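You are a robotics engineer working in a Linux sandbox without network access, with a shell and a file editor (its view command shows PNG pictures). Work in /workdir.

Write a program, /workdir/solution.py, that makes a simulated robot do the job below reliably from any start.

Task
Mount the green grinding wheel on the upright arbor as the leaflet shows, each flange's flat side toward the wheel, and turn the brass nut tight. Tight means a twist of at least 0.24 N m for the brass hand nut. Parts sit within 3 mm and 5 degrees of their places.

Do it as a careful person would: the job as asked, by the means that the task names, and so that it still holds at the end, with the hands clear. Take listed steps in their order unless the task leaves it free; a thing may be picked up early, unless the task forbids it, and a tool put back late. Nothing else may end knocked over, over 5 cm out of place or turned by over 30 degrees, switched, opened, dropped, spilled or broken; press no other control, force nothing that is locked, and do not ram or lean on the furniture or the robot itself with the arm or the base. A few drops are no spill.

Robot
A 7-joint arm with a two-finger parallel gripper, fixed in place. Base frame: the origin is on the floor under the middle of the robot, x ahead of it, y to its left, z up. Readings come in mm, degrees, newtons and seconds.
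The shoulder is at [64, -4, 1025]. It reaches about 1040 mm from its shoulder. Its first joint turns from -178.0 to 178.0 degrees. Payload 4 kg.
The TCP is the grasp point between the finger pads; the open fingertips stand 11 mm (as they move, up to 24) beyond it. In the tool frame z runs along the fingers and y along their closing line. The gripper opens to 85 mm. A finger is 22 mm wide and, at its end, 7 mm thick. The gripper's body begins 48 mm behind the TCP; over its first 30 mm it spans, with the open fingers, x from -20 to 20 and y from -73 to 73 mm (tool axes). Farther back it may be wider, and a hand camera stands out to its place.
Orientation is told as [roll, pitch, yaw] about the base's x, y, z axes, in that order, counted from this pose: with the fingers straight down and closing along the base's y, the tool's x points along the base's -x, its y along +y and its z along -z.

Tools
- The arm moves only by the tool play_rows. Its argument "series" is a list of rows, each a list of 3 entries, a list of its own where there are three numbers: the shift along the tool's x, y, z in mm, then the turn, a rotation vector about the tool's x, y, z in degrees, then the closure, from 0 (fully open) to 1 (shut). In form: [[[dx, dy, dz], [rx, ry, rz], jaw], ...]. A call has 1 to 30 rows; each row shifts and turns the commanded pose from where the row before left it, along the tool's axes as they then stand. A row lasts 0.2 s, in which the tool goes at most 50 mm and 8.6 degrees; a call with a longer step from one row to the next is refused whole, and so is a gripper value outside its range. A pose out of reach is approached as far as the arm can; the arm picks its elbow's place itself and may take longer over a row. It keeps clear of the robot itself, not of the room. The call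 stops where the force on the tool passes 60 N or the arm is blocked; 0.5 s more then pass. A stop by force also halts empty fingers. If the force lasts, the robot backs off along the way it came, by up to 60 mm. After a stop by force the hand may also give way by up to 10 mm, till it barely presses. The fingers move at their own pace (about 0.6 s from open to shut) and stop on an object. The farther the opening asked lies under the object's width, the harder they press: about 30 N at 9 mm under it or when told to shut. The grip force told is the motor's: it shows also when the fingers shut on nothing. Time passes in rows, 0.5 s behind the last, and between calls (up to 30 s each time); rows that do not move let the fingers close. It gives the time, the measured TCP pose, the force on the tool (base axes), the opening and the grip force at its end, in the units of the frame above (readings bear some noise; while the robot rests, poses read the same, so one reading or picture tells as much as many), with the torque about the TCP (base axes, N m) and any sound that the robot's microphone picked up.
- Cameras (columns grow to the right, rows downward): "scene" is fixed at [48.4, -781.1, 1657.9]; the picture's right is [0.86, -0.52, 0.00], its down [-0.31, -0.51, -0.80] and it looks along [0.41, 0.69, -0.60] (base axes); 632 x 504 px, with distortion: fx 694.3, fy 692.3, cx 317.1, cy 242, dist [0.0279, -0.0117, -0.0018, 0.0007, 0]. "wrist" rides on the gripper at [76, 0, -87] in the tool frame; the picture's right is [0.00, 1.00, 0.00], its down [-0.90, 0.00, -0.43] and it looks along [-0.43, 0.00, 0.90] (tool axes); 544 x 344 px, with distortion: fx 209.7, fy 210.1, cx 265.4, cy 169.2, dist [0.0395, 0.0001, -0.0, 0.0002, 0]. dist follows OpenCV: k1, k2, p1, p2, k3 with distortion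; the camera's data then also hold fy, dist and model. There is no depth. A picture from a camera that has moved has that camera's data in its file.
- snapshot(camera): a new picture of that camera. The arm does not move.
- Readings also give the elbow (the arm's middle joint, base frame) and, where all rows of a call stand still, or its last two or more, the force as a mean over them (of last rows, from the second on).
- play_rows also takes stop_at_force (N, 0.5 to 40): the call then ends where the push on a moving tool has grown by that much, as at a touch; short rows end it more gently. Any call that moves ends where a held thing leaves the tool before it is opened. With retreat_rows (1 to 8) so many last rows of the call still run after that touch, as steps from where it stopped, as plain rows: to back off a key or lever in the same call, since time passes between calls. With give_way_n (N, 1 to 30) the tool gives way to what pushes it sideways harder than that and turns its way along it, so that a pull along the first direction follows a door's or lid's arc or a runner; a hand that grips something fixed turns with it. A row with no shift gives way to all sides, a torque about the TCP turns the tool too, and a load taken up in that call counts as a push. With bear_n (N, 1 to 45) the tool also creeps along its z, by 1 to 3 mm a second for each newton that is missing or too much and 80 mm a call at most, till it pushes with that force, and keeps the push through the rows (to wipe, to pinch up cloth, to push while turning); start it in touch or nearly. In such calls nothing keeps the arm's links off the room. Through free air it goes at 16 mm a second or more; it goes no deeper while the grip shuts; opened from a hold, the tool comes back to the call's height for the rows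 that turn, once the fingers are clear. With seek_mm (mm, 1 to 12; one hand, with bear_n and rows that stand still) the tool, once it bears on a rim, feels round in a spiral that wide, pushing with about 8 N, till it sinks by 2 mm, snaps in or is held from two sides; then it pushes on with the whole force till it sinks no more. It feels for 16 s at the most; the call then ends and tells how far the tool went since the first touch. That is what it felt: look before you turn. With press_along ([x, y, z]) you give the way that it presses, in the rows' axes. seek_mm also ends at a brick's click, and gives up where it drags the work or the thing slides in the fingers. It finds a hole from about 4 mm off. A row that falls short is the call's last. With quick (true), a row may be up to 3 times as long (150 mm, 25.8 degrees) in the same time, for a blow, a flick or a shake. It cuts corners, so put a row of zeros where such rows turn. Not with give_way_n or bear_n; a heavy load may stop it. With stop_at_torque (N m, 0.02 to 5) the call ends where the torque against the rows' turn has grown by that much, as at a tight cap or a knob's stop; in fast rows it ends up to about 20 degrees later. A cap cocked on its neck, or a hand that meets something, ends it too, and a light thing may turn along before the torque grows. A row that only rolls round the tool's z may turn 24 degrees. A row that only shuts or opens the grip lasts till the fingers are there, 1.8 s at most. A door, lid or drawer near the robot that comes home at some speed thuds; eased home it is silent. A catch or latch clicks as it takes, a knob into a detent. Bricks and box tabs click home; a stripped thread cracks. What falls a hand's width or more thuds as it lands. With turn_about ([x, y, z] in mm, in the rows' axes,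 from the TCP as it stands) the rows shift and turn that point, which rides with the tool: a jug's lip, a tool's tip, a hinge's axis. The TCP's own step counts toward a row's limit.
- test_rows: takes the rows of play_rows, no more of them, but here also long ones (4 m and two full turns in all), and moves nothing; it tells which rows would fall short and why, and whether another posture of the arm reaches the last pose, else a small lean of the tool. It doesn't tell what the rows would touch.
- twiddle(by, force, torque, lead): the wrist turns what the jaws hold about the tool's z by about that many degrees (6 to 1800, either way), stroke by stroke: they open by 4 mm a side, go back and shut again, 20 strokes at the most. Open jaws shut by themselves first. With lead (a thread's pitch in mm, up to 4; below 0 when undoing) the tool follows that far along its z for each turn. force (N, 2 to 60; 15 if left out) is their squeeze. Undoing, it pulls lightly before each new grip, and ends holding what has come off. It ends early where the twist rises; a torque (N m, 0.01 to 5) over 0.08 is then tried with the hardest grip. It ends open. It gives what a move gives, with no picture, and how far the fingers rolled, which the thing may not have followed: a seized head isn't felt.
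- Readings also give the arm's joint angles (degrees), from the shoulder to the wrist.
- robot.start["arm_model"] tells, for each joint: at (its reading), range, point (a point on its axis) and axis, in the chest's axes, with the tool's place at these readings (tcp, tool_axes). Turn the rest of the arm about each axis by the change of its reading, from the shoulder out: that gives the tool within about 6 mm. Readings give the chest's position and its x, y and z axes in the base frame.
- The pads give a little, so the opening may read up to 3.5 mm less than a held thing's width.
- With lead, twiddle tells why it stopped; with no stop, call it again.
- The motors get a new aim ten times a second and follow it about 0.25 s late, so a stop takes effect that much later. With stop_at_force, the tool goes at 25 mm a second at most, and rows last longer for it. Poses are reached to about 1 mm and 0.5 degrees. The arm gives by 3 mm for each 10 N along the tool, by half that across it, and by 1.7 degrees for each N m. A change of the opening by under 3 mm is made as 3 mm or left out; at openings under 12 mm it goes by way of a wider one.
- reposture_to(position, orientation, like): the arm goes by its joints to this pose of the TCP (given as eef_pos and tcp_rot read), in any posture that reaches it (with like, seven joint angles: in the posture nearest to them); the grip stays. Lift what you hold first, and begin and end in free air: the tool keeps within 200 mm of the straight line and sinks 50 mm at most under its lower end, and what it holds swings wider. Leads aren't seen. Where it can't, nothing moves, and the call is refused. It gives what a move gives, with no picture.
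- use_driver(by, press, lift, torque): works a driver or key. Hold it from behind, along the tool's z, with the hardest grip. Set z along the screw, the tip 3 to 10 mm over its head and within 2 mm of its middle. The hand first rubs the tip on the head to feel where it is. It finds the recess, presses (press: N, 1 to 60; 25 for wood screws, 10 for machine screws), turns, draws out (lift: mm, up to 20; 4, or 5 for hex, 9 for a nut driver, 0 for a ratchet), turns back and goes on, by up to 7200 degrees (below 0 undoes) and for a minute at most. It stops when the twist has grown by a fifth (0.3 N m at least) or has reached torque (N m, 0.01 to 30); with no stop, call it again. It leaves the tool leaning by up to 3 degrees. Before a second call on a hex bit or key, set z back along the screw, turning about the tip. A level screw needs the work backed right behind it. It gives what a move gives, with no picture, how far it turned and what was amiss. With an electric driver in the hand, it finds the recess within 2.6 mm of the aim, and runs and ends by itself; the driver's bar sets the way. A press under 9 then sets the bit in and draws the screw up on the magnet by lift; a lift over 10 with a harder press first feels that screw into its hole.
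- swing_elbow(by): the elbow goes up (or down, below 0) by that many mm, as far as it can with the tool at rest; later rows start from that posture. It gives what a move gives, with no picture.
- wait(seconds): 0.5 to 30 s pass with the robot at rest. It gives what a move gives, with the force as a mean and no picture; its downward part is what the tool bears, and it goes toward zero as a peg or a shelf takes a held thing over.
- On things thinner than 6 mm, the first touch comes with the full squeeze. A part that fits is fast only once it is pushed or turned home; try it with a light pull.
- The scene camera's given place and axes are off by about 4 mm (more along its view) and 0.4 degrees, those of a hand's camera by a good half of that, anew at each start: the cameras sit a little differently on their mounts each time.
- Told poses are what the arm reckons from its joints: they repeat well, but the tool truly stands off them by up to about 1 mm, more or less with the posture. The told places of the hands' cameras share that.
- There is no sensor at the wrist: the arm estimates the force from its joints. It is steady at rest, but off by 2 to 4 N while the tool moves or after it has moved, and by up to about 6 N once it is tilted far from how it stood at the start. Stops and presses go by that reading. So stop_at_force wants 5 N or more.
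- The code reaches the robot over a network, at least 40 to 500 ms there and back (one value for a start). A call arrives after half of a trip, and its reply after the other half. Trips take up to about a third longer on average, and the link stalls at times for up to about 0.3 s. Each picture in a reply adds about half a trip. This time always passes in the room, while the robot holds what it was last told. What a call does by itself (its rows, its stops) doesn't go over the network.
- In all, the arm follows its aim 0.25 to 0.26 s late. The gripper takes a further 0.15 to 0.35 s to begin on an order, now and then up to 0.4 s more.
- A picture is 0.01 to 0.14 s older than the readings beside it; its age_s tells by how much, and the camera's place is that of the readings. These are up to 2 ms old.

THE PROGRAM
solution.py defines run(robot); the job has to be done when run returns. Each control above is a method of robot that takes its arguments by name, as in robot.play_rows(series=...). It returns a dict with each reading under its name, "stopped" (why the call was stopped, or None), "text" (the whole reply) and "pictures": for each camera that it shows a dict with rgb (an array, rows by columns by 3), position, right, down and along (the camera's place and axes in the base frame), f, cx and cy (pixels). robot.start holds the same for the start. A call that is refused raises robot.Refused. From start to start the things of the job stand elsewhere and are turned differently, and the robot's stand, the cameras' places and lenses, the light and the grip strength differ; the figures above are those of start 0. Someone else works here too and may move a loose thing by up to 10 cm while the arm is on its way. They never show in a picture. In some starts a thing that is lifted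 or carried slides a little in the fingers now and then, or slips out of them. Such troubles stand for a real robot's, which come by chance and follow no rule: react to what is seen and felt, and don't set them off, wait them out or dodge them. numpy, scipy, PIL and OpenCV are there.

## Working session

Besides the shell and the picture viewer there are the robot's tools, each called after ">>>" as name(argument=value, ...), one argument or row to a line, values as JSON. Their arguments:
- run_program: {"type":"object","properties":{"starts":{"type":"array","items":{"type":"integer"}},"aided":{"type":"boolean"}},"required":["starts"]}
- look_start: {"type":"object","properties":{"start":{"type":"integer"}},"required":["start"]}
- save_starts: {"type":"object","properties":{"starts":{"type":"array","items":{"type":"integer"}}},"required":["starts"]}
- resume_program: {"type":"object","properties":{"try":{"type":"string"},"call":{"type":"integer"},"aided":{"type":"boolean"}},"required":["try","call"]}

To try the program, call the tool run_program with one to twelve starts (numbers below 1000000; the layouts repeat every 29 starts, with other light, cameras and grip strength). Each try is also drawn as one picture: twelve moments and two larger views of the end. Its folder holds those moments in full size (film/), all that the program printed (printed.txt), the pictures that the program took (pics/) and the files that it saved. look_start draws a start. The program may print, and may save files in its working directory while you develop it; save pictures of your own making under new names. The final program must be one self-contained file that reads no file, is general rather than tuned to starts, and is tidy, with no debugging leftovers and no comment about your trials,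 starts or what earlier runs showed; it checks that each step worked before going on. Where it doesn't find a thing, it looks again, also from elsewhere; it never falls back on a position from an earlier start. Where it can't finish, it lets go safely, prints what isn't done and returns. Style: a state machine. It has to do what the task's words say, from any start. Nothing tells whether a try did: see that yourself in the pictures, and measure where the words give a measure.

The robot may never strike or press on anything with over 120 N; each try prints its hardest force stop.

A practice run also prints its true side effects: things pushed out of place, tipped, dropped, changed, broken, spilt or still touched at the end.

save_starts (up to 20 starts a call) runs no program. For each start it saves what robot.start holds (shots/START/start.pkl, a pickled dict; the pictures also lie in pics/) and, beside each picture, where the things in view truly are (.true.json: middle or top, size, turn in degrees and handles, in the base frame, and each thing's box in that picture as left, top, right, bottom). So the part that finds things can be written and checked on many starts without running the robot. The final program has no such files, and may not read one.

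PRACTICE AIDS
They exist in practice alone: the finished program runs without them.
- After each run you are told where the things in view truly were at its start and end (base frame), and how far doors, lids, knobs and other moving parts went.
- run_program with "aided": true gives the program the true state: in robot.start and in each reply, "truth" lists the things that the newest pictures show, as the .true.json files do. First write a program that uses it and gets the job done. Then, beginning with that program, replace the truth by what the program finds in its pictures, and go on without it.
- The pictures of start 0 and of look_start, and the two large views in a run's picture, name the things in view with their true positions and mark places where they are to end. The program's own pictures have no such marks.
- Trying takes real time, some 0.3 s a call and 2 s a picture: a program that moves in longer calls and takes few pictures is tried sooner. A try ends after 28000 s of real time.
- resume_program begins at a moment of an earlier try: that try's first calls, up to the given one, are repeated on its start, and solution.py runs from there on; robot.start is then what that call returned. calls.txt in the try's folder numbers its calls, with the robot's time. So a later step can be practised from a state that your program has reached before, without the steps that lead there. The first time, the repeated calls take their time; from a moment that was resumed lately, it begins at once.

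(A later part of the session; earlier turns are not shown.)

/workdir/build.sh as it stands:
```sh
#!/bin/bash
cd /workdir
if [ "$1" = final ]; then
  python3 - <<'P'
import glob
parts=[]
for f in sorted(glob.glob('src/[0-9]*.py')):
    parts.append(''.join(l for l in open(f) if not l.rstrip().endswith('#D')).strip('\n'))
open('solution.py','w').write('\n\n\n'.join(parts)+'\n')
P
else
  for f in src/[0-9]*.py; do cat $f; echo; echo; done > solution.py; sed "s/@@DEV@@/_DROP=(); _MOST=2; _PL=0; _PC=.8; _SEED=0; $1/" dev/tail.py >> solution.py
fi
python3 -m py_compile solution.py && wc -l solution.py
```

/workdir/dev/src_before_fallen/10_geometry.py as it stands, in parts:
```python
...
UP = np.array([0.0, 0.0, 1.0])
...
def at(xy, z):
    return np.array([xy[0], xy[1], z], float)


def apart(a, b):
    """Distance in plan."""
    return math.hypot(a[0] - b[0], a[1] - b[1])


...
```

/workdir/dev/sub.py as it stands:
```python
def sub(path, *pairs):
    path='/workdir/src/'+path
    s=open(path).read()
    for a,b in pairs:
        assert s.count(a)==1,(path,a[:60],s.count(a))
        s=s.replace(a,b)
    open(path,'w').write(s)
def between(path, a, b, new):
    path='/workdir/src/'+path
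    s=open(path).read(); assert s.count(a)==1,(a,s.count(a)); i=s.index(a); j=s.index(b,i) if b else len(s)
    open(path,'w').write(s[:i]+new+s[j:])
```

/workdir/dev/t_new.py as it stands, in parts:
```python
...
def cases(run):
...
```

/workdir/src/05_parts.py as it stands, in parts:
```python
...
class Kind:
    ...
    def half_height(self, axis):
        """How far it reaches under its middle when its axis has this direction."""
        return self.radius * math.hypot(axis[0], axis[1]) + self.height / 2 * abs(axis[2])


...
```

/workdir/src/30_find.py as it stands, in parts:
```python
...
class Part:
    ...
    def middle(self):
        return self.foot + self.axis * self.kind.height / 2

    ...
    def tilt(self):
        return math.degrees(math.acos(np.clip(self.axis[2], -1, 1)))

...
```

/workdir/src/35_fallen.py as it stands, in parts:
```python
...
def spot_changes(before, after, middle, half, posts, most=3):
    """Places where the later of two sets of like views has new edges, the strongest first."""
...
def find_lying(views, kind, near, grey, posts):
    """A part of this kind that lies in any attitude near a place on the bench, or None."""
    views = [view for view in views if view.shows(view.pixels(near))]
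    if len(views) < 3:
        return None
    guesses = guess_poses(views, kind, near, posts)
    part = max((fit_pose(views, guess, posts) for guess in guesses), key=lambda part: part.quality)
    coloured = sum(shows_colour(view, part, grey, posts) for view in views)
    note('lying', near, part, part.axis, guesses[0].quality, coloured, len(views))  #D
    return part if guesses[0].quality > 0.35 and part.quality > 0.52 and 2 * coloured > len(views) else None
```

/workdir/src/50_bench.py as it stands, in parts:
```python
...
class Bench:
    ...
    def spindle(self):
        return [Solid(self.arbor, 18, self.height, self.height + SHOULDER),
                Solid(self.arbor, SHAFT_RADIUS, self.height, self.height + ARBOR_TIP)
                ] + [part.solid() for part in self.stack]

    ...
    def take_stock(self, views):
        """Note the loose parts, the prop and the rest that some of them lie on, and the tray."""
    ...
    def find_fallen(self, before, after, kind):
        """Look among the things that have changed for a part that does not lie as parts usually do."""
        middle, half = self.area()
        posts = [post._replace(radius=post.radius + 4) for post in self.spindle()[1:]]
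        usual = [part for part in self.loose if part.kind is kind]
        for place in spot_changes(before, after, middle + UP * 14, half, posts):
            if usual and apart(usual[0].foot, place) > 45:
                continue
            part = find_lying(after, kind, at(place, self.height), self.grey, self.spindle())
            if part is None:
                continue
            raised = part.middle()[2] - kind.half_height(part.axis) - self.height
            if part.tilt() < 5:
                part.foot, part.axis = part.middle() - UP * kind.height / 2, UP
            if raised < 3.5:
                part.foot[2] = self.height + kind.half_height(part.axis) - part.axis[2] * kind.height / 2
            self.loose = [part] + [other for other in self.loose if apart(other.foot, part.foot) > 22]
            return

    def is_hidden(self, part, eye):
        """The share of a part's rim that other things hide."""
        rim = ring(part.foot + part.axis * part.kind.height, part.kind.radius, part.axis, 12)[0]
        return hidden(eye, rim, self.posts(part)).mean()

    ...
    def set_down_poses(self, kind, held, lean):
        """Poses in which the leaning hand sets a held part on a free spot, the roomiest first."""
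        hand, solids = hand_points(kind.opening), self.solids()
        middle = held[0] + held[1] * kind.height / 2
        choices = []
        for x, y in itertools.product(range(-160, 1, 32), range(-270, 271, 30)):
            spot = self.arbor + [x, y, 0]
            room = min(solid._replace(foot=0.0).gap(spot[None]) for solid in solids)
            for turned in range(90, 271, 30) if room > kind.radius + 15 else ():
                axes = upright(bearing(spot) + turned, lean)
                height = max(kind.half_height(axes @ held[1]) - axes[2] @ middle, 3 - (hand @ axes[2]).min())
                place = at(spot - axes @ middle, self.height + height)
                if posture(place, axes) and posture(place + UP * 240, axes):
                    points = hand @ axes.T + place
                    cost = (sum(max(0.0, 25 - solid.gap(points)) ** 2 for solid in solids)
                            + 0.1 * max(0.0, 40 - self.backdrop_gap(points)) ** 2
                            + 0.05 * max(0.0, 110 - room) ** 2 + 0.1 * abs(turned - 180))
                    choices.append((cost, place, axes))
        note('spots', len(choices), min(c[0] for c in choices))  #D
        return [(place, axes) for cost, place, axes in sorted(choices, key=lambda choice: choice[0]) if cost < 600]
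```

```bash
cd /workdir; cat src/60_job.py
```

```text
# ---------------------------------------------------------------- the job

BENCH_HEIGHT = 740.0       # first guess; the height is measured at the arbor
MOUNT_YAW = 90.0
SETBACKS_A_STEP = 14


class Stuck(Exception):
    """The job cannot be finished."""


class Job:
    """The state machine: each state is a method that returns the next state."""

    def __init__(self, robot):
        self.robot = robot
        self.arm = Arm(robot)
        self.bench = None
        self.guess = None          # rough place of the arbor
        self.first_views = None    # of the whole bench
        self.part = None           # the part that is being fetched
        self.held = None           # its foot and axis in the tool's axes while it is held
        self.taken_at = None       # the tool's pose when it was gripped
        self.pinch = None          # headings and side for the wheel
        self.shunned = []          # turns of the hand that failed in this step
        self.setbacks = 0          # in this step
        self.surveys = 0           # since a part was last in the hand

    def run(self):
        state = self.find_arbor
        try:
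            while state:
                note('STATE', state.__name__); _STATE['s'] = state.__name__  #D
                state = state()
        except (Stuck, self.robot.Refused) as reason:
            self.give_up(reason)

    def setback(self, reason, state):
        note('SETBACK', reason)  #D
        self.setbacks += 1
        if self.setbacks > SETBACKS_A_STEP:
            raise Stuck(reason)
        return state

    @property
    def due(self):
        return (LEAFLET_ORDER + (NUT,))[len(self.bench.stack)]

    # ------------------------------------------------------------ getting one's bearings

    def stand_up(self, heading, yaw):
        """Rise clear of everything and take the usual posture."""
        arm = self.arm
        height = BENCH_HEIGHT + 350
        arm.rise(height, 45)
        if not any(arm.reposture(at(SHOULDER_JOINT + out * level(heading), height), upright(yaw + heading))
                   for out in (440, 380, 500)):
            raise Stuck("the arm cannot take its working posture")

    def overview(self, middle, height=300):
        views = []
        for offset, yaw in (((-90, 210), 270), ((-10, 190), 180), ((-120, 30), 180), ((-10, -130), 180),
                            ((-90, -170), 90)):
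            self.arm.glide(middle + at(offset, height), yaw)
            views.append(self.arm.look())
        return views

    def find_arbor(self):
        area = np.array([650, 100, BENCH_HEIGHT]), (320, 500)
        self.stand_up((10, 10, 35, -20)[self.setbacks % 4], 270)
        if self.setbacks == 0:
            view = View(self.robot.snapshot(camera="scene")["pictures"]["scene"])
        else:
            view = self.arm.look()
        self.guess = spot_arbor(view, *area)
        if self.guess is None:
            return self.setback("the arbor is not in sight", self.find_arbor)
        return self.measure_arbor

    def measure_arbor(self):
        arm = self.arm
        high = self.overview(self.guess)
        places = [place for view in high if (place := spot_arbor(view, self.guess, (110, 110))) is not None]
        if len(places) < 2 or apart(places[0], places[-1]) > 25:
            return self.setback("the arbor is not where it seemed", self.find_arbor)
        guess = (places[0] + places[-1]) / 2
        parallel, leaning = [], []
        for offset in ((0, 0, 260), (-40, 45, 155), (30, -20, 155), (0, 0, 150)):
            arm.glide(guess + offset, MOUNT_YAW)
            parallel.append(arm.look())
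        for lean in (20, -20):
            arm.glide(guess + UP * SHOULDER - upright(270, lean)[:, 2] * 120, 270, lean)
            leaning.append(arm.look())
        arm.glide(guess + UP * 170, 270)
        mount, arbor, heading, share = calibrate(high + parallel + leaning, parallel, guess)
        _STATE['cal'] = (mount.copy(), arbor.copy(), heading)  #D
        if share < 0.6:
            return self.setback("the arbor cannot be measured", self.find_arbor)
        arm.mount, self.setbacks = mount, 0
        grey = bench_grey(*high[2].plan(arbor - [60, 0, 0], (150, 300), 3.0)[1:])
        self.bench = Bench(arbor, heading, grey)
        self.bench.take_stock(high)
        self.first_views = high
        return self.choose

    def survey(self):
        """Look over the whole bench again, as at first or, every third time, from a little elsewhere."""
        arm, bench = self.arm, self.bench
        arm.rise(bench.cruise)
        arm.set_opening(85)
        self.surveys += 1
        as_at_first = self.surveys % 3 > 0
        views = self.overview(self.guess + (0 if as_at_first else 40) * level(47 * self.surveys))
        bench.take_stock(views)
        if as_at_first and self.due not in (BLOTTER, WHEEL):
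            bench.find_fallen(self.first_views, views, self.due)
        return self.choose

    def choose(self):
        parts = [part for part in self.bench.loose if part.kind is self.due]
        if self.surveys and not parts:
            parts = [part for part in self.bench.loose if part.kind is OTHER_WAY_UP.get(self.due)]
        if not parts:
            return self.setback(f"the {self.due.name} is not to be seen", self.survey)
        self.part = parts[0]
        return self.pinch_wheel if self.due is WHEEL else self.grasp

    # ------------------------------------------------------------ parts that are taken from above

    def find_again(self, views, rise=0.5):
        """Refine the place of the chosen part; tells whether it still lies there."""
        bench, part = self.bench, self.part
        seen = max((fit_part(views, part.kind, part.foot, bench.posts(part), rise, reaches, part.axis)
                    for reaches in ((3, 2, 1.5), (8, 5, 3, 2, 1.5))), key=lambda seen: seen.quality)
        note('again', seen, seen.foot - part.foot)  #D
        if seen.quality < 0.42 or not shows_colour(views[-1], seen, bench.grey, bench.posts(part)):
            return False
        part.foot = seen.foot
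        return True

    def grasp(self):
        arm, bench, part, kind = self.arm, self.bench, self.part, self.due
        choice = bench.best_grasp(part, kind, self.shunned)
        note('choice', choice)  #D
        arm.rise(bench.cruise)
        arm.set_opening(kind.opening)
        if choice is None:
            return self.setback(f"the hand has no way to the {kind.name}", self.survey)
        if not arm.glide(at(grasp_pose(part, *choice)[0], bench.cruise), *choice):
            self.shunned.append(choice[0])
            return self.setback(f"the hand does not get over the {kind.name}", self.survey)
        views = [arm.look()]
        if not (self.find_again(views) and bench.unchanged(views[0], part.foot)):
            return self.setback("things have been moved", self.survey)
        over = 2 * kind.half_height(part.axis)
        free = arm.follow([grasp_pose(part, *choice, over + 12)], stop_at_force=10)
        if free and bench.is_hidden(part, arm.point(CAMERA)) < 0.5:
            views.append(arm.look())
            if not (self.find_again(views[1:]) and self.find_again(views)):
                self.shunned.append(choice[0])
                return self.setback(f"the {kind.name} has been moved", self.survey)
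        free = free and arm.follow([grasp_pose(part, *choice, lift) for lift in (over + 6, 0)],
                                   stop_at_force=10)
        righting = righting_lean(part, kind, arm.axes)
        axis = upright(0, righting)[2]
        held = (part.middle() - arm.place) @ arm.axes * [1, 0, 1] - axis * kind.height / 2, axis
        if not (free and (self.close_on_paper() if kind is BLOTTER else self.close_on(kind))):
            self.shunned.append(choice[0])
            arm.grip(kind.opening)
            return self.setback(f"the {kind.name} could not be gripped", self.survey)
        _STATE.setdefault('picks', []).append((kind.name, part.foot, self.robot.n))  #D
        self.held, self.taken_at = held, (arm.place, arm.aim)
        self.surveys = 0
        bench.loose.remove(part)
        return self.carry if MOUNT_LEANS[0] < righting < MOUNT_LEANS[1] else self.turn_up

    def close_on(self, kind):
        self.arm.grip(2 * kind.radius - 10)
        return abs(self.arm.width - 2 * kind.radius + 1) < 3.5

    def close_on_paper(self):
        """Paper must not buckle, so the opening is narrowed by half millimetres until the pads
        just bear; the fingers make such a small change only by way of a wider opening. One pad
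        alone bears against the rest's pin, too, so the grip is tried by lifting off the pin."""
        arm, earlier = self.arm, 0.0
        for width in 2 * BLOTTER.radius - np.arange(0.7, 4.0, 0.5):
            arm.grip(width)
            if arm.grip_force > 1.2 or arm.grip_force + earlier > 1.7:
                arm.shift(UP * 6)
                if arm.grip_force > 0.7:
                    return True
                arm.set_opening(width + 4)
                arm.shift(-UP * 6)
            earlier = arm.grip_force
            arm.grip(width + 4)
        return False

    def in_hand(self):
        return Part(self.due, self.arm.point(self.held[0]), self.arm.axes @ self.held[1])

    def see_held(self, view):
        """Measure where the part sits in the fingers; tells whether it is still there."""
        arm, bench = self.arm, self.bench
        if arm.width < {BLOTTER: 0, WHEEL: 15}.get(self.due, 2 * self.due.radius - 6):
            return False
        _STATE.setdefault('hovers', []).append((self.due.name, self.in_hand().foot, self.in_hand().axis, self.robot.n, arm.mount.copy()))  #D
        part = fit_held(view, self.in_hand(), arm.axes, bench.spindle()[1:2])
        if part.quality > 0.4 and shows_colour(view, part, bench.grey):
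            self.held = (part.foot - arm.place) @ arm.axes, part.axis @ arm.axes
            return True
        return self.due is not BLOTTER

    def turn_up(self):
        """Set a part that lay askew on a free spot, so that it comes to lie right side up; where
        the hand cannot turn it that far, level with its wrong side up."""
        arm, bench, kind = self.arm, self.bench, self.due
        lean = righting_lean(self.in_hand(), kind, arm.axes)
        if abs(lean - np.clip(lean, *SET_DOWN_LEANS)) > TOPPLING_TILT:
            lean = wrap(lean + 180)
        poses = bench.set_down_poses(kind, self.held, float(np.clip(lean, *SET_DOWN_LEANS)))
        arm.rise(bench.height + 250, 20)
        for place, axes in poses[:40:4]:
            if arm.width < 2 * kind.radius - 6:
                break
            if arm.reposture(place + UP * 240, axes) and arm.reaches([(place, axes)]):
                arm.follow([(place + UP * 30, axes), (place - UP, axes)], 20, stop_at_force=8)
                arm.grip(kind.opening + 8)
                arm.shift(-35 * axes[:, 2], 10)
                break
        else:
            self.put_back()
            arm.grip(kind.opening)
        self.held, self.shunned = None, []
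        self.stand_up(bearing(bench.arbor), 270)
        return self.setback(f"the {kind.name} does not lie right side up", self.survey)

    def carry(self):
        arm, bench = self.arm, self.bench
        lean = righting_lean(self.in_hand(), self.due, arm.axes)
        over = at(bench.arbor, bench.cruise)
        yaw = min(MOUNT_YAW + np.array([0, 20, 40, -20, 60, -40, 80]),
                  key=lambda yaw: apart(over, within_reach(over, upright(yaw, lean))))
        if not (arm.rise(bench.cruise, 20) and arm.glide(over, yaw, lean, 30)):
            return self.setback(f"the {self.due.name} has slipped", self.after_slip)
        return self.align

    def after_slip(self):
        arm = self.arm
        if arm.grip_force > 0.7 and self.see_held(arm.look()):
            return self.carry
        self.held = None
        return self.inspect

    def align(self):
        """Bring the part level over the arbor's tip, measuring both in one picture."""
        arm, bench = self.arm, self.bench
        axes = arm.aim
        for _ in range(3):
            hover = bench.arbor + UP * (ARBOR_TIP + 14) - axes @ self.held[0]
            arm.follow([(hover, axes)], 20, 4)
            view = arm.look()
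            if not self.see_held(view):
                return self.setback(f"the {self.due.name} has slipped", self.after_slip)
            part = self.in_hand()
            if part.tilt() < 3:
                break
            axes = turn(np.degrees(np.cross(part.axis, UP))) @ arm.axes
        posts = [thing.solid(2) for thing in bench.stack + [part]]
        arbor = fit_arbor(view, bench.arbor, bench.heading, posts, not bench.stack)
        if not arm.steer(self.held[0], at(arbor, bench.height + ARBOR_TIP + 2)):
            return self.setback(f"the {self.due.name} has slipped", self.after_slip)
        return self.insert

    def over_seat(self):
        """How far the held part is above the place where it should come to rest."""
        gap = self.in_hand().foot[2] - self.bench.seat() - (THREAD_TRAVEL if self.due is NUT else 0)
        note('gap', gap, self.in_hand().foot[:2] - self.bench.arbor[:2])  #D
        return gap

    def insert(self):
        arm, bench, kind = self.arm, self.bench, self.due
        if kind is BLOTTER:
            ends = arm.point([0, 0, tip_reach(arm.width)])[2] - 11 * abs(arm.axes[2, 0])
            arm.shift(-UP * (min(ends, self.in_hand().foot[2]) - bench.seat() - 0.5), 10, stop_at_force=8)
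            return self.release
        arm.press_down(arm.place[2] - self.over_seat(), 6, 10)
        if self.over_seat() > 2.5 and arm.grip_force > 5:
            arm.seek(-UP)
        if arm.grip_force < 5:
            return self.setback(f"the {kind.name} has slipped", self.after_slip)
        under_tip = bench.height + ARBOR_TIP - self.in_hand().foot[2]
        if self.over_seat() > 2.5 and under_tip < 15:
            arm.shift(UP * (under_tip + 14), 10)
            return self.setback(f"the {kind.name} does not go on", self.align)
        return self.screw if kind is NUT else self.release

    def release(self):
        if not self.bench.stack:
            self.centre_camera()
        self.arm.grip(self.due.opening)
        self.held = None
        return self.inspect

    def centre_camera(self):
        """A held part lies midway between the pads, which shows the camera's sideways error."""
        self.arm.mount[0] -= self.held[0][1]
        self.bench.arbor -= self.held[0][1] * self.arm.axes[:, 1]

    def inspect(self):
        """See whether the part that is due sits on the arbor."""
        arm, bench, kind = self.arm, self.bench, self.due
        arm.rise(bench.cruise)
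        arm.set_opening(85)
        for yaw in (MOUNT_YAW, MOUNT_YAW + 50):
            arm.glide(at(bench.arbor, bench.cruise), yaw)
            if bench.is_seated(arm.look(), kind):
                bench.stack.append(Part(kind, at(bench.arbor, bench.seat()), UP))
                self.setbacks, self.shunned = 0, []
                return self.finish if kind is NUT else self.choose
        return self.setback(f"the {kind.name} is not on the arbor", self.survey)

    # ------------------------------------------------------------ the wheel, which is taken from the side

    def pinch_wheel(self):
        arm, bench, wheel = self.arm, self.bench, self.part
        arm.set_opening(WHEEL_OPENING)
        arm.rise(bench.height + 330, 45)
        for self.pinch in itertools.islice(plan_pinch(bench, wheel, self.shunned), 0, 60, 6):
            first, last, side = self.pinch
            poses = pinch_poses(wheel.foot, first, side)
            place, axes = poses[0]
            if arm.reposture(place + UP * 260, axes) and arm.reaches(
                    poses + carry_path(bench, wheel.foot, *self.pinch) + [seat_pose(bench, last, side)]):
                break
        else:
            raise Stuck("there is no room to take the wheel from the side")
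        for height in (70, 0):
            place = pinch_poses(wheel.foot, first, side)[0][0]
            if not arm.follow([(place + UP * height, axes)], stop_at_force=10):
                self.shunned.append(first)
                return self.setback("something is in the way beside the wheel", self.leave_wheel)
            if not self.find_again([arm.look()], 1.5):
                return self.setback("the wheel has been moved", self.leave_wheel)
        beside, round_rim, tipped = pinch_poses(wheel.foot, first, side)
        if arm.follow([beside, round_rim], 10, stop_at_force=10) and arm.follow([tipped], 3, 2):
            arm.grip(0)
        if abs(arm.width - WHEEL.height + 1) > 3.5:
            self.shunned.append(first)
            arm.grip(WHEEL_OPENING)
            arm.follow([round_rim, beside], 5, 2)
            return self.setback("the wheel could not be gripped", self.leave_wheel)
        place, axes = carry_pose(np.zeros(3), first, side)
        self.held, self.taken_at = (-place @ axes, UP @ axes), (arm.place, arm.aim)
        self.surveys = 0
        bench.loose.remove(wheel)
        return self.carry_wheel

    def carry_wheel(self):
        arm = self.arm
        path = [(arm.place + UP * 50, arm.aim)] + carry_path(self.bench, self.part.foot, *self.pinch)
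        free = arm.follow(path, 15, 4)
        if not self.see_held(arm.look()):
            return self.setback("the wheel has slipped", self.leave_wheel)
        if not free:
            self.shunned.append(self.pinch[0])
            self.put_back()
            return self.setback("something is in the wheel's way", self.leave_wheel)
        return self.lower_wheel

    def lower_wheel(self):
        """Lower the wheel round the shaft; where it lands on the bush, try a little to the side."""
        arm, bench = self.arm, self.bench
        seated, axes = seat_pose(bench, *self.pinch[1:])
        over_bush = seated[2] + BUSH.height

        def hover(aim, height):
            return at(aim - axes @ self.held[0], over_bush + height), axes

        arm.follow([hover(bench.arbor, arm.place[2] - over_bush), hover(bench.arbor, 12)], 20, 4, stop_at_force=10)
        if not self.see_held(arm.look()):
            return self.setback("the wheel has slipped", self.leave_wheel)
        for attempt in range(12):
            aim = bench.arbor + 1.3 * math.sqrt(attempt) * level(self.pinch[1] + 137.5 * (attempt - 1))
            arm.steer(self.held[0], at(aim, self.in_hand().foot[2] + over_bush + 3 - arm.place[2]))
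            arm.press_down(seated[2], 8, 5)
            note('wheel gap', arm.place[2] - seated[2])  #D
            if arm.place[2] < seated[2] + 4 or arm.width < 15:
                return self.leave_wheel
            arm.follow([(at(arm.place, over_bush + 12), axes)], 8, 2)
        return self.setback("the wheel does not go over the bush", self.lower_wheel)

    def back_off(self):
        """Open the pinch and draw the fingers back from the wheel's rim."""
        arm = self.arm
        arm.grip(WHEEL_OPENING - 4)
        self.held = None
        arm.shift(-28 * level(math.degrees(math.atan2(arm.axes[1, 2], arm.axes[0, 2]))), 10)

    def leave_wheel(self):
        self.back_off()
        self.stand_up(bearing(self.bench.arbor), MOUNT_YAW)
        return self.inspect

    # ------------------------------------------------------------ the nut

    def screw(self):
        arm = self.arm
        rolled, needed = 0.0, 360 * THREAD_TRAVEL / THREAD_PITCH
        nut = self.in_hand()
        if abs(lean_of(arm.axes)) > 1.5 or apart(nut.foot, arm.place) > 1.5:
            arm.grip(NUT.opening)
            arm.follow([grasp_pose(nut, yaw_of(arm.axes), 0)], 5, 4)
        self.held = None
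        while rolled < needed + 300:
            by = float(np.clip(needed + 320 - rolled, 90, 720))
            if not arm.read(self.robot.twiddle(by=by, force=20, torque=0.3, lead=THREAD_PITCH)):
                break
            rolled += max(arm.reply["fingers rolled"], 90)
        return self.tighten

    def tighten(self):
        """Hard strokes until the nut has withstood well over the twist that is asked for."""
        arm = self.arm
        felt = 0
        for stroke in range(10):
            arm.grip(NUT.opening)
            arm.glide(arm.place, MOUNT_YAW + 70 + 10 * stroke)
            arm.grip(0)
            limit = 0.32 if stroke % 2 else 0.55
            felt += not arm.follow([(arm.place, arm.aim @ turn([0, 0, 48]))], swing=8, stop_at_torque=limit)
            if felt >= 2 and stroke >= 4:
                break
        note('felt', felt, stroke)  #D
        if not felt:
            raise Stuck("the nut does not get tight")
        return self.release

    # ------------------------------------------------------------ the end

    def finish(self):
        self.arm.glide(self.bench.arbor + [-150, 0, 300], MOUNT_YAW)
        print("The wheel is mounted and the nut is tight.")

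    def put_back(self):
        """Set the held part down where it was taken."""
        arm, bench = self.arm, self.bench
        place, axes = self.taken_at
        arm.rise(bench.cruise)
        if self.due is WHEEL:
            arm.follow([(at(place, bench.cruise), axes)], 15, 4)
        else:
            arm.glide(at(place, bench.cruise), yaw_of(axes), lean_of(axes), 30)
        arm.follow([(place + UP * 30, axes), (place, axes)], 10, stop_at_force=8)

    def let_go(self):
        """Open the hand where nothing can fall, and draw it back."""
        arm = self.arm
        if self.held is not None and arm.width > 15:
            self.put_back()
        if abs(arm.axes[2, 2]) < 0.5:
            self.back_off()
        else:
            arm.grip(max(arm.width, self.due.opening if self.bench else 0))
        arm.rise(BENCH_HEIGHT + 300)

    def give_up(self, reason):
        try:
            self.let_go()
        except self.robot.Refused:
            print("The hand could not be drawn back.")
        mounted = len(self.bench.stack) if self.bench else 0
        print(f"Stopped: {reason}. Not mounted: {', '.join(kind.name for kind in LEAFLET_ORDER[mounted:])}."
              " The nut is not tight.")


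def run(robot):
    Job(robot).run()
```

```bash
cd /workdir; cat dev/tail.py; cat dev/t_fall.py; cat ev.sh drops.sh seg.sh; cat dev/sub.py; cat dev/lib.py
```

```text
import pickle as _pickle
exec("@@DEV@@")
_T = open('trace.txt', 'w'); _LOG = []; _STATE = {'t': 0.0}
def _fmt(a):
    if isinstance(a, (float, np.floating)): return f'{a:.2f}'
    if isinstance(a, np.ndarray): return '[' + ' '.join(f'{x:.2f}' for x in a.ravel()) + ']'
    if isinstance(a, Part): return f'<{a.kind.name} {_fmt(a.foot)} q{a.quality:.2f}>'
    if isinstance(a, (tuple, list)): return '(' + ' '.join(map(_fmt, a)) + ')'
    return str(a)
def note(*a):
    _T.write('# ' + ' '.join(map(_fmt, a)) + '\n'); _T.flush()
class _Rec:
    def __init__(s, r):
        s._r = r; s.start = r.start; s.Refused = r.Refused; s.n = 0; s.pose = r.start; s.seen = {}; s.drops = {}; s.rng = np.random.default_rng(int(abs(r.start['eef_pos'][0] * 1000 + r.start['joint angles'][0] * 77)) + _SEED)
    def __getattr__(s, name):
        def call(**kw):
            if _DROP and name == 'play_rows' and _STATE.get('s') == 'carry' and s.pose['grip_force'] > .7:
                kind = _STATE['picks'][-1][0] if _STATE.get('picks') else ''
                rows = kw['series']; lifting = abs(rows[0][0][2]) > 10
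                if kind in _DROP and s.drops.get(kind, 0) < _MOST and s.rng.random() < (_PL if lifting else _PC):
                    s.drops[kind] = s.drops.get(kind, 0) + 1
                    k = max(0, int(s.rng.integers(len(rows))) - 1); jaw = max(0, 1 - (s.pose['grip_width'] + 5) / 85)
                    kw['series'] = ([[r[0], r[1], jaw if i >= k else r[2]] for i, r in enumerate(rows)] + [[[0, 0, 0], [0, 0, 0], jaw]] * 2)[:29] + [[[0, 0, 0], [0, 0, 0], rows[0][2]]]
                    note('DROP', kind, 'lift' if lifting else 'carry', k, len(rows)); s.seen = {k: v[:] for k, v in s.seen.items()}
            try: rep = getattr(s._r, name)(**kw)
            except s.Refused as e:
                s.n += 1; _T.write(f'{s.n} {name} REFUSED {e}\n'); raise
            s.n += 1
            o = {k: v for k, v in kw.items() if k not in ('series', 'like', 'position', 'orientation')}
            if name == 'snapshot':
                _LOG.append(dict(rep, tag=s.n, pose=s.pose, state=_STATE.get('s')))
                _T.write(f'{s.n} snap {kw["camera"]}\n')
                for t in rep.get('truth', []):
                    if any(k in t['name'] for k in ('wheel', 'blotter', 'bush', 'hand nut', 'prop')):
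                        old = s.seen.setdefault(t['name'], [])
                        if all(np.linalg.norm(np.subtract(t['centre'], c)) > 1.5 for c in old):
                            old.append(t['centre']); _T.write(f"    truth {t['name']} {t['centre']} tilt {t.get('tilt')}\n")
            elif 'eef_pos' in rep:
                s.pose = {k: v for k, v in rep.items() if k not in ('pictures', 'truth', 'text')}
                extra = {k: v for k, v in s.pose.items() if k not in _BASE and v is not None}
                _T.write(f"{s.n} {name} {len(kw.get('series', []))} {o or ''} t{rep['time_s']} p{rep['eef_pos']} r{rep['tcp_rot']} F{rep['force']} w{rep['grip_width']} g{rep['grip_force']} J{[round(j) for j in rep['joint angles']]} {extra or ''}\n")
            else:
                _T.write(f"{s.n} {name} {rep.get('text')}\n")
            _T.flush()
            return rep
        return call
_BASE = ('time_s', 'eef_pos', 'tcp_rot', 'force', 'ft_torque', 'grip_width', 'grip_force', 'joint angles', 'elbow', "joints allow a turn about the tool's z of", 'chest position', 'chest axes')
_run = run
def run(robot):
    try: _run(_Rec(robot))
    except Exception as e:
        import traceback; _T.write(traceback.format_exc()); _T.flush(); print('CRASH', repr(e)[:80])
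    finally: _pickle.dump(dict(log=_LOG, keep=_STATE), open('log.pkl', 'wb'))
from t_new import *
import lib
for name,kind,b,ref,cur,T in cases('022'):
    if name[:2] not in sys.argv[1:]: continue
    t=time.time(); b.take_stock(cur); b.find_fallen(ref,cur,kind); p=b.loose[0]; t1=time.time()
    c=b.best_grasp(p,kind); out=''
    if c:
        place,axes=grasp_pose(p,*c); r=righting_lean(p,kind,axes); axis=upright(0,r)[2]
        held=(p.middle()-place)@axes*[1,0,1]-axis*kind.height/2,axis
        out='yaw %.0f lean %d right %.0f low %.1f'%(*c,r,(hand_points(kind.opening)@axes[2]).min()+place[2]-b.height)
        if not MOUNT_LEANS[0]<r<MOUNT_LEANS[1]:
            if abs(r-np.clip(r,*SET_DOWN_LEANS))>TOPPLING_TILT: r=wrap(r+180)
            P=b.set_down_poses(kind,held,float(np.clip(r,*SET_DOWN_LEANS))); out+=' spots %d %s yaw %.0f'%(len(P),np.round(P[0][0]-b.arbor),yaw_of(P[0][1]))
    print(name,kind.name[:5],T.get('tilt'),p.kind.name[:5],'t%.0f'%p.tilt(),np.round(p.middle()-T['centre']),out,'%.0f+%.0fs'%(t1-t,time.time()-t1),flush=True)
#!/bin/bash
# ev.sh RUN : setbacks, one line per start
cd /workdir
for d in $(ls -d runs/$1_start* | sort -t t -k3 -n); do
  echo "${d#runs/}: $(tail -1 $d/printed.txt | sed 's/The wheel is mounted and the nut is tight./OK/' | cut -c1-90) f$(grep -h '^# felt' $d/trace.txt | cut -c8- | tr ' \n' '/ ') s$(grep -c seek_mm $d/trace.txt) $(awk '/^[0-9]/{n=$1} /^# STATE/{s=$3} /^# SETBACK/{$1="";$2="";sub(/^ +(the )?/,"");printf "[%s %s]",n,$0}' $d/trace.txt | cut -c1-${W:-200})"
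done
#!/bin/bash
# drops.sh RUN : outcome of each injected or natural drop
cd /workdir/dev; python3 - "$@" <<'P'
import sys,glob,re,pickle,numpy as np
N={'lower flange':'wheel flange','upper flange':'wheel flange','bush':'reducing bush','nut':'brass hand nut','blotter':'paper blotter','wheel':'green grinding wheel'}
for d in sorted(glob.glob(f'/workdir/runs/{sys.argv[1]}_start*')):
    L=open(d+'/trace.txt').read().split('\n'); D=pickle.load(open(d+'/log.pkl','rb')); log=D['log']; A=D['keep']['cal'][1]
    n=0; out=[]
    for l in L:
        if re.match(r'\d+ ',l): n=int(l.split()[0])
        m=re.match(r'# SETBACK the (.*) has slipped',l)
        if m:
            kind=m.group(1); later=[e for e in log if e['tag']>n][:8]; before=[t['centre'] for e in log if e['tag']<=n for t in e.get('truth',[]) if t['name']==N[kind]]
            T=[t for e in later for t in e.get('truth',[]) if t['name']==N[kind]]
            new=[t for t in T if all(np.linalg.norm(np.subtract(t['centre'],c))>1.5 for c in before)] or T[:1]
            out.append(f"{n}:{kind[:5]}"+(f"({new[-1]['centre'][0]-A[0]:.0f},{new[-1]['centre'][1]-A[1]:.0f},{new[-1]['centre'][2]-740:.0f})t{new[-1].get('tilt')}" if new else '(gone)'))
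    print(d[14:],open(d+'/printed.txt').read().strip().split('\n')[-1].replace('The wheel is mounted and the nut is tight.','OK').split('. Not')[0][:60],' '.join(out))
P
#!/bin/bash
# seg.sh RUN fromcall tocall
awk -v a=$2 -v b=$3 '/^[0-9]/{n=$1} n>=a && n<=b' runs/$1/trace.txt | sed -e 's/play_rows/P/; s/stop_at_force/SF/; s/, / /g; s/ J\[[^]]*\]//; s/{.mean force[^}]*}//' | cut -c1-${W:-160}
def sub(path, *pairs):
    path='/workdir/src/'+path
    s=open(path).read()
    for a,b in pairs:
        assert s.count(a)==1,(path,a[:60],s.count(a))
        s=s.replace(a,b)
    open(path,'w').write(s)
def between(path, a, b, new):
    path='/workdir/src/'+path
    s=open(path).read(); assert s.count(a)==1,(a,s.count(a)); i=s.index(a); j=s.index(b,i) if b else len(s)
    open(path,'w').write(s[:i]+new+s[j:])
from tools import load, tile, glob, pickle, json, os, sys
import time
def note(*a): pass
for _f in sorted(glob.glob('/workdir/src/[0-9]*.py')): exec(compile(open(_f).read(),_f,'exec'))
np.set_printoptions(precision=2,suppress=True,linewidth=220)
def shots(run):
    L=pickle.load(open(f'/workdir/runs/{run}/log.pkl','rb'))
    return [l for l in L if 'tag' in l]
def mkview(l,mount=None):
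    r=l['pose']; return View(l['pictures']['wrist'],mount,(np.array(r['eef_pos']),axes_of(r['tcp_rot']),r['grip_width']))
def overlay(view,curves,k=4,half=75,reach=1.5,centre=None,posts=()):
    P,T=(np.vstack([c[i] for c in curves]) for i in (0,1)); ok=np.concatenate([c[2] for c in curves])&~hidden(view.place,P,posts)
    uv=view.pixels(P); c=np.median(uv,0) if centre is None else centre; o=np.round(c-half).astype(int)
    im=cv2.warpAffine(np.clip(view.rgb[...,::-1],0,255)**.7*5.4,np.array([[k,0,-o[0]*k],[0,k,-o[1]*k]],float),(2*half*k,2*half*k),flags=cv2.INTER_CUBIC).clip(0,255).astype(np.uint8)
    f,n,s=view.edges(P,T,reach); ok=ok&view.shows(uv)
    for q,ff,ss in zip(uv[ok],f[ok],s[ok]):
        good=ss>.035 and np.linalg.norm(ff-q)<.7
        cv2.circle(im,tuple(np.round((q-o)*k).astype(int).tolist()),1,(0,255,0) if good else (0,0,255),-1)
    return im
def dump(run):
    d=pickle.load(open(f'/workdir/runs/{run}/log.pkl','rb')); return {l['tag']:l for l in d['log']},d['keep']
def zoom(view,centre,half=60,k=5,gamma=.7):
    o=np.round(view.pixels(np.asarray(centre,float))-half).astype(int)
    return cv2.warpAffine((np.clip(view.rgb[...,::-1],0,255)/255)**gamma*255,np.array([[k,0,-o[0]*k],[0,k,-o[1]*k]],float),(2*half*k,2*half*k),flags=cv2.INTER_CUBIC).clip(0,255).astype(np.uint8)
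```

```bash
cd /workdir; cat dev/t_new.py; ./drops.sh 022
```

```text
from lib import *
import re
N={'lower flange':'wheel flange','upper flange':'wheel flange','bush':'reducing bush','nut':'brass hand nut'}
def cases(run):
    for d in sorted(glob.glob(f'/workdir/runs/{run}_start*')):
        log,keep=dump(d.split('/')[-1]); mount,arbor,heading=keep['cal']; L=open(d+'/trace.txt').read().split('\n')
        ref=[mkview(l,mount) for l in log.values() if l['state']=='measure_arbor'][:5]
        grey=bench_grey(*ref[2].plan(arbor-[60,0,0],(150,300),3.0)[1:]); n=0
        for l in L:
            if re.match(r'\d+ ',l): n=int(l.split()[0])
            if l=='# STATE carry': n0=n
            m=re.match(r'# SETBACK the (.*) has slipped',l)
            if m:
                kind=[k for k in KINDS if k.name==m.group(1)][0]
                later=[e for e in log.values() if e['tag']>n and e['state']=='survey'][:5]
                before=[t['centre'] for e in log.values() if e['tag']<=n0 for t in e.get('truth',[]) if t['name']==N[kind.name]]
                T=[t for e in later for t in e.get('truth',[]) if t['name']==N[kind.name] and t['centre'][2]<790 and all(np.linalg.norm(np.subtract(t['centre'],c))>2.5 for c in before)]
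                if not T: continue
                b=Bench(arbor,heading,grey)
                for k in LEAFLET_ORDER[:LEAFLET_ORDER.index(kind)]: b.stack.append(Part(k,at(arbor,b.seat()),UP))
                yield f'{d[-2:]}:{n}',kind,b,ref,[mkview(e,mount) for e in later],T[0]
def new_edges(before, after, middle, half, posts):
    maps=[]
    for pair in zip(before, after):
        edges=[]; usable=True
        for view in pair:
            points, rgb, shown = view.plan(middle, half, 2.0)
            log = np.log(rgb + 12.0)
            edges.append(np.sqrt(sum((np.gradient(log, axis=k) ** 2).mean(-1) for k in (0, 1))))
            usable = usable & shown
        usable = ndimage.binary_erosion(usable & ~hidden(view.place, points.reshape(-1, 3), posts).reshape(shown.shape), iterations=2)
        new = np.clip(edges[1] - 1.2 * ndimage.maximum_filter(edges[0], 3) - 0.015, 0, 0.06) * usable
        weight = cv2.GaussianBlur(usable.astype(float), (0, 0), 7)
        maps.append(np.ma.masked_where(weight < 0.6, cv2.GaussianBlur(new, (0, 0), 7) / np.maximum(weight, 0.6)))
    maps=np.ma.array(maps)
    score=np.exp(np.ma.log(maps+5e-4).mean(0)).filled(0)*(maps.count(0)>1)
    return points,score
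if __name__=='__main__':
  ims=[]
  for name,kind,b,ref,cur,T in cases('022'):
    points,score=new_edges(ref,cur,b.arbor+[-25,0,14],(225,385),[s._replace(radius=s.radius+4) for s in b.spindle()[1:]])
    peaks=sorted(map(tuple,np.argwhere((score==ndimage.maximum_filter(score,25))&(score>.001))),key=lambda p:-score[p])[:3]
    print(name,kind.name[:5],T.get('tilt'),' '.join('%.1f@%.0f'%(1000*score[p],apart(points[p],T['centre'])) for p in peaks))
022_start50 Stopped: the lower flange is not to be seen 35:lower(-40,210,6)t180 60:lower(-45,180,6)t180 85:lower(-8,95,14)t19
022_start61 Stopped: the hand has no way to the lower flange 36:lower(-32,38,18)t180
022_start62 Stopped: things have been moved 36:lower(-35,127,19)t180
022_start63 Stopped: the lower flange is not to be seen 35:lower(-63,130,7)t0
022_start64 Stopped: the hand has no way to the lower flange 35:lower(-41,140,6)t180 58:lower(-40,131,6)t180 80:lower(-39,30,18)t180
022_start65 Stopped: the bush is not to be seen 76:bush(-102,-40,16)t90
022_start66 Stopped: the lower flange is not to be seen 35:lower(-50,150,25)t90
022_start67 Stopped: the lower flange is not to be seen 36:lower(46,146,7)t0
022_start68 Stopped: things have been moved 36:lower(-80,72,7)t0
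022_start69 Stopped: the upper flange is not to be seen 35:lower(-45,143,6)t180 60:lower(-17,147,6)t180 85:lower(-20,83,6)t180 149:bush(6,-127,9)t180 245:upper(-0,-1,56)t180 270:upper(-0,-1,56)t180
022_start70 Stopped: the bush is not to be seen 36:lower(-78,114,11)t160 61:lower(-60,100,6)t180 125:bush(-15,-129,16)t90
022_start71 Stopped: the lower flange is not to be seen 35:lower(-103,117,10)t164 60:lower(-72,149,7)t0
```

```bash
cd /workdir/dev; python3 - <<'P'
from sub import *
between('50_bench.py', "        usual = [part for part in self.loose if part.kind is kind]\n", "    def is_hidden(", '''        usual = [part for part in self.loose if part.kind is kind]
        found = [find_lying(after, kind, at(place, self.height), self.grey, self.spindle())
                 for place in spot_changes(before, after, middle + UP * 14, half, posts)
                 if not usual or apart(usual[0].foot, place) < 45]
        part = max(filter(None, found), key=lambda part: part.quality, default=None)
        if part is None:
            return
        raised = part.middle()[2] - kind.half_height(part.axis) - self.height
        if part.tilt() < 5:
            part.foot, part.axis = part.middle() - UP * kind.height / 2, UP
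        if raised < 3.5:
            part.foot[2] = self.height + kind.half_height(part.axis) - part.axis[2] * kind.height / 2
        self.loose = [part] + [other for other in self.loose if apart(other.foot, part.foot) > 22]

''')
sub('50_bench.py', ("min(c[0] for c in choices))  #D", "min([c[0] for c in choices] or [0]))  #D"))
sub('35_fallen.py', ("    return part if guesses[0].quality > 0.35 and part.quality > 0.52 and 2 * coloured > len(views) else None",
"""    if guesses[0].quality < 0.35 or part.quality < 0.52 or 2 * coloured <= len(views):
        return None
    return replace(part, quality=part.quality * guesses[0].quality)"""))
P
cat > t_fall2.py <<'P'
from t_new import *
import lib
def note(*a):
    if a[0]=='lying': print('   ',np.round(a[2].middle()-T['centre']),'t%.0f q%.2f coarse %.2f col %d/%d'%(a[2].tilt(),a[2].quality,a[4],a[5],a[6]))
lib.note=note
for name,kind,b,ref,cur,T in cases('022'):
    if name[:2] not in sys.argv[1:]: continue
    t=time.time(); b.take_stock(cur); b.find_fallen(ref,cur,kind); p=b.loose[0]; t1=time.time()
    print(name,kind.name[:5],T.get('tilt'),p.kind.name[:5],'t%.0f'%p.tilt(),np.round(p.middle()-T['centre']),'%.0fs'%(t1-t),flush=True)
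P
(python3 t_fall2.py 50 61 62 63 64 65 66 > /tmp/a.txt 2>&1 &) ; python3 t_fall2.py 67 68 69 70 71 > /tmp/b.txt 2>&1; sleep 20; cat /tmp/a.txt /tmp/b.txt
```

```text
    [-0.  1.  0.] t2 q0.69 coarse 0.74 col 5/5
50:35 lower 180 lower t0 [-0.  1.  1.] 26s
    [1. 2. 1.] t1 q0.73 coarse 0.82 col 5/5
50:60 lower 180 lower t0 [1. 2. 1.] 29s
    [-0.  1. -1.] t19 q0.64 coarse 0.62 col 5/5
50:85 lower 19 upper t19 [-0.  1.  1.] 26s
    [-0.  1.  1.] t2 q0.78 coarse 0.85 col 5/5
61:36 lower 180 lower t0 [-0.  1.  1.] 24s
    [0. 2. 0.] t0 q0.80 coarse 0.77 col 5/5
62:36 lower 180 lower t0 [0. 2. 0.] 25s
    [-0. -0.  0.] t0 q0.75 coarse 0.75 col 5/5
63:35 lower 0 upper t0 [-0. -0.  1.] 25s
    [-3. -2. -0.] t1 q0.71 coarse 0.84 col 5/5
64:35 lower 180 lower t0 [-3. -2.  1.] 24s
    [-2. -2.  0.] t1 q0.67 coarse 0.85 col 5/5
64:58 lower 180 lower t0 [-2. -2.  1.] 23s
    [-1. -1.  1.] t3 q0.65 coarse 0.89 col 5/5
64:80 lower 180 lower t0 [-1. -1.  1.] 24s
    [ 1.  0. -2.] t89 q0.67 coarse 0.64 col 5/5
65:76 bush 90 bush t89 [ 1.  0. -0.] 23s
    [-0. -0.  0.] t89 q0.69 coarse 0.39 col 5/5
    [-200. -130.    0.] t86 q0.39 coarse 0.36 col 3/4
    [-206. -219.    1.] t61 q0.48 coarse 0.36 col 3/4
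66:35 lower 90 upper t89 [-0. -0.  2.] 28s
    [-2. -2. -1.] t1 q0.61 coarse 0.64 col 4/4
67:36 lower 0 upper t0 [-2. -2.  0.] 25s
    [ 2.  1. -1.] t1 q0.78 coarse 0.75 col 5/5
68:36 lower 0 upper t0 [2. 1. 0.] 29s
    [-1.  1. -2.] t2 q0.70 coarse 0.84 col 5/5
69:35 lower 180 lower t0 [-1.  1. -2.] 26s
    [-1.  1. -2.] t1 q0.76 coarse 0.81 col 5/5
69:60 lower 180 lower t0 [-1.  1. -2.] 24s
    [-0.  1. -2.] t1 q0.76 coarse 0.82 col 5/5
69:85 lower 180 lower t0 [-0.  1. -2.] 24s
    [ 1.  2. -2.] t0 q0.76 coarse 0.88 col 5/5
69:149 bush 180 bush t0 [ 1.  2. -2.] 25s
    [-2.  1. -3.] t1 q0.70 coarse 0.77 col 5/5
69:245 upper 0 upper t0 [-2.  1. -3.] 25s
    [-12. -86.  15.] t71 q0.55 coarse 0.45 col 3/5
    [-27. -89.  14.] t86 q0.58 coarse 0.36 col 3/5
    [-0.  1. -1.] t1 q0.78 coarse 0.82 col 5/5
69:270 upper 180 lower t0 [-0.  1. -2.] 30s
    [-1.  0. -1.] t18 q0.75 coarse 0.89 col 5/5
70:36 lower 160 lower t18 [-1.  0.  3.] 23s
    [-0.  1. -1.] t1 q0.72 coarse 0.83 col 5/5
70:61 lower 180 lower t0 [-0.  1.  1.] 23s
    [ 1.  1. -1.] t88 q0.67 coarse 0.64 col 4/5
    [ 17. 139.  -5.] t42 q0.86 coarse 0.32 col 0/5
    [-168.  109.   -0.] t6 q0.44 coarse 0.37 col 0/5
70:125 bush 90 bush t88 [ 1.  1. -0.] 24s
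    [2. 0. 1.] t16 q0.80 coarse 0.69 col 5/5
71:35 lower 164 lower t16 [2. 0. 5.] 20s
    [ 1.  1. -0.] t1 q0.71 coarse 0.76 col 5/5
71:60 lower 0 upper t0 [1. 1. 1.] 19s
```

```bash
cd /workdir; ./build.sh "_DROP=('lower flange','upper flange','bush','nut'); _MOST=1"
```

```text
1646 solution.py
```

>>> run_program(
  starts=[63,65,66,61,70,71],
  aided=true,
)

```text
start 63: the program ran to its end; ended at 766 s after 268 calls; force stops 0; side effects: ar flange low was dropped, not set down; ar flange high was dropped, not set down; picture: runs/023_start63/film.png
truly, at the start (base frame, mm): wheel flange middle [547.0, 258.0, 746.0], turned -111.0 degrees; paper blotter middle [532.0, 120.0, 758.0], turned -97.0 degrees; reducing bush middle [558.0, -139.0, 749.0], turned -174.0 degrees; green grinding wheel middle [692.0, -59.0, 780.0], turned -91.0 degrees; paper blotter middle [522.0, 31.0, 758.0], turned -97.0 degrees; wheel flange middle [678.0, 348.0, 747.0], turned -85.0 degrees; brass hand nut middle [553.0, -54.0, 748.0], turned 34.0 degrees; blotter rest middle [527.0, 75.0, 751.0], turned -97.0 degrees
truly, at the end (base frame, mm): paper blotter middle [685.0, 80.0, 824.0], turned -90.0 degrees; green grinding wheel middle [685.0, 79.0, 814.0], turned -93.0 degrees; wheel flange middle [685.0, 80.0, 831.0], turned -105.0 degrees; brass hand nut middle [685.0, 80.0, 846.0], turned 32.0 degrees; blotter rest middle [527.0, 75.0, 751.0], turned -97.0 degrees; round wooden prop middle [693.0, -60.0, 755.0], turned -91.0 degrees
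The wheel is mounted and the nut is tight.

start 65: the program ran to its end; ended at 897 s after 290 calls; force stops 0; side effects: ar nut was dropped, not set down; ar flange high was dropped, not set down; picture: runs/023_start65/film.png
truly, at the start (base frame, mm): wheel flange middle [623.0, 295.0, 746.0], turned -83.0 degrees; paper blotter middle [557.0, 191.0, 758.0], turned -122.0 degrees; reducing bush middle [503.0, 36.0, 749.0], turned 8.0 degrees; green grinding wheel middle [620.0, -133.0, 780.0], turned -64.0 degrees; paper blotter middle [509.0, 115.0, 758.0], turned -122.0 degrees; wheel flange middle [603.0, -36.0, 747.0], turned -168.0 degrees; brass hand nut middle [522.0, 297.0, 748.0], turned 42.0 degrees; round wooden prop middle [620.0, -133.0, 755.0], turned -64.0 degrees; orange scrap tray middle [620.0, -275.0, 755.0], turned 0.0 degrees
truly, at the end (base frame, mm): paper blotter middle [685.0, 79.0, 824.0], turned -101.0 degrees; green grinding wheel middle [685.0, 80.0, 814.0], turned -61.0 degrees; wheel flange middle [685.0, 80.0, 831.0], turned 135.0 degrees; brass hand nut middle [685.0, 80.0, 846.0], turned 115.0 degrees; blotter rest middle [533.0, 153.0, 751.0], turned -122.0 degrees; round wooden prop middle [620.0, -133.0, 755.0], turned -64.0 degrees; arbor leaflet middle [896.0, 127.0, 873.0], turned -104.0 degrees
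The wheel is mounted and the nut is tight.

start 66: the program ran to its end; ended at 1121 s after 385 calls; force stops 0; side effects: none; picture: runs/023_start66/film.png
truly, at the start (base frame, mm): wheel flange middle [621.0, 353.0, 746.0], turned -84.0 degrees; paper blotter middle [513.0, 189.0, 758.0], turned -82.0 degrees; reducing bush middle [682.0, -71.0, 749.0], turned -89.0 degrees; green grinding wheel middle [614.0, -65.0, 780.0], turned -70.0 degrees; paper blotter middle [525.0, 100.0, 758.0], turned -82.0 degrees; wheel flange middle [535.0, 288.0, 747.0], turned 126.0 degrees; brass hand nut middle [537.0, -138.0, 748.0], turned 35.0 degrees; round wooden prop middle [614.0, -65.0, 755.0], turned -70.0 degrees; blotter rest middle [519.0, 145.0, 751.0], turned -82.0 degrees
truly, at the end (base frame, mm): wheel flange middle [780.0, 200.0, 747.0], turned -170.0 degrees; paper blotter middle [513.0, 189.0, 758.0], turned -82.0 degrees; reducing bush middle [682.0, -71.0, 749.0], turned -89.0 degrees; green grinding wheel middle [614.0, -65.0, 780.0], turned -70.0 degrees; paper blotter middle [525.0, 100.0, 758.0], turned -82.0 degrees; wheel flange middle [535.0, 288.0, 747.0], turned 126.0 degrees; brass hand nut middle [537.0, -138.0, 748.0], turned 35.0 degrees; blotter rest middle [519.0, 145.0, 751.0], turned -82.0 degrees; round wooden prop middle [614.0, -65.0, 755.0], turned -70.0 degrees
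Stopped: the lower flange does not lie right side up. Not mounted: lower flange, blotter, bush, wheel, blotter, upper flange, nut. The nut is not tight.

start 61: the program ran to its end; ended at 705 s after 242 calls; force stops 0; side effects: none; picture: runs/023_start61/film.png
truly, at the start (base frame, mm): wheel flange middle [525.0, 331.0, 746.0], turned -87.0 degrees; paper blotter middle [453.0, 207.0, 758.0], turned -73.0 degrees; reducing bush middle [664.0, 89.0, 749.0], turned 82.0 degrees; green grinding wheel middle [632.0, -14.0, 780.0], turned -90.0 degrees; paper blotter middle [480.0, 121.0, 758.0], turned -73.0 degrees; wheel flange middle [430.0, 409.0, 747.0], turned 52.0 degrees; brass hand nut middle [509.0, 47.0, 748.0], turned -176.0 degrees; blotter rest middle [467.0, 164.0, 751.0], turned -73.0 degrees; round wooden prop middle [632.0, -14.0, 755.0], turned -90.0 degrees; orange scrap tray middle [570.0, -175.0, 755.0], turned 0.0 degrees
truly, at the end (base frame, mm): paper blotter middle [635.0, 180.0, 824.0], turned -87.0 degrees; green grinding wheel middle [636.0, 180.0, 814.0], turned -77.0 degrees; wheel flange middle [635.0, 180.0, 831.0], turned 3.0 degrees; brass hand nut middle [635.0, 180.0, 846.0], turned 167.0 degrees; blotter rest middle [467.0, 164.0, 751.0], turned -73.0 degrees; round wooden prop middle [633.0, -15.0, 755.0], turned -91.0 degrees; arbor leaflet middle [874.0, 124.0, 873.0], turned -75.0 degrees
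The wheel is mounted and the nut is tight.

start 70: the program ran to its end; ended at 812 s after 275 calls; force stops 0; side effects: none; picture: runs/023_start70/film.png
truly, at the start (base frame, mm): wheel flange middle [618.0, 363.0, 746.0], turned -103.0 degrees; paper blotter middle [575.0, 198.0, 758.0], turned -105.0 degrees; reducing bush middle [687.0, -33.0, 749.0], turned 60.0 degrees; green grinding wheel middle [577.0, -20.0, 780.0], turned -78.0 degrees; paper blotter middle [552.0, 111.0, 758.0], turned -105.0 degrees; wheel flange middle [661.0, 282.0, 747.0], turned -108.0 degrees; brass hand nut middle [780.0, 24.0, 748.0], turned -66.0 degrees; blotter rest middle [563.0, 154.0, 751.0], turned -105.0 degrees
truly, at the end (base frame, mm): paper blotter middle [735.0, 129.0, 824.0], turned -88.0 degrees; green grinding wheel middle [736.0, 130.0, 814.0], turned -84.0 degrees; wheel flange middle [735.0, 130.0, 831.0], turned -119.0 degrees; brass hand nut middle [735.0, 130.0, 846.0], turned -77.0 degrees; blotter rest middle [563.0, 154.0, 751.0], turned -105.0 degrees; round wooden prop middle [577.0, -20.0, 755.0], turned -78.0 degrees
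The wheel is mounted and the nut is tight.

start 71: the program ran to its end; ended at 1030 s after 335 calls; force stops 0; side effects: none; picture: runs/023_start71/film.png
truly, at the start (base frame, mm): wheel flange middle [475.0, 318.0, 746.0], turned -80.0 degrees; paper blotter middle [503.0, 203.0, 758.0], turned -100.0 degrees; reducing bush middle [646.0, 26.0, 749.0], turned -151.0 degrees; green grinding wheel middle [527.0, -20.0, 780.0], turned -91.0 degrees; paper blotter middle [488.0, 115.0, 758.0], turned -100.0 degrees; wheel flange middle [616.0, 287.0, 747.0], turned -152.0 degrees; brass hand nut middle [436.0, -8.0, 748.0], turned 159.0 degrees; blotter rest middle [495.0, 159.0, 751.0], turned -100.0 degrees
truly, at the end (base frame, mm): paper blotter middle [635.0, 129.0, 825.0], turned -95.0 degrees; green grinding wheel middle [635.0, 129.0, 814.0], turned -92.0 degrees; wheel flange middle [624.0, 166.0, 831.0], turned 18.0 degrees; brass hand nut middle [436.0, -8.0, 748.0], turned 159.0 degrees; round wooden prop middle [527.0, -22.0, 755.0], turned -92.0 degrees; orange scrap tray middle [570.0, -225.0, 755.0], turned 0.0 degrees; blotter rest middle [494.0, 155.0, 751.0], turned -100.0 degrees; arbor leaflet middle [858.0, 76.0, 873.0], turned -89.0 degrees
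Stopped: the upper flange is not to be seen. Not mounted: upper flange, nut. The nut is not tight.
```

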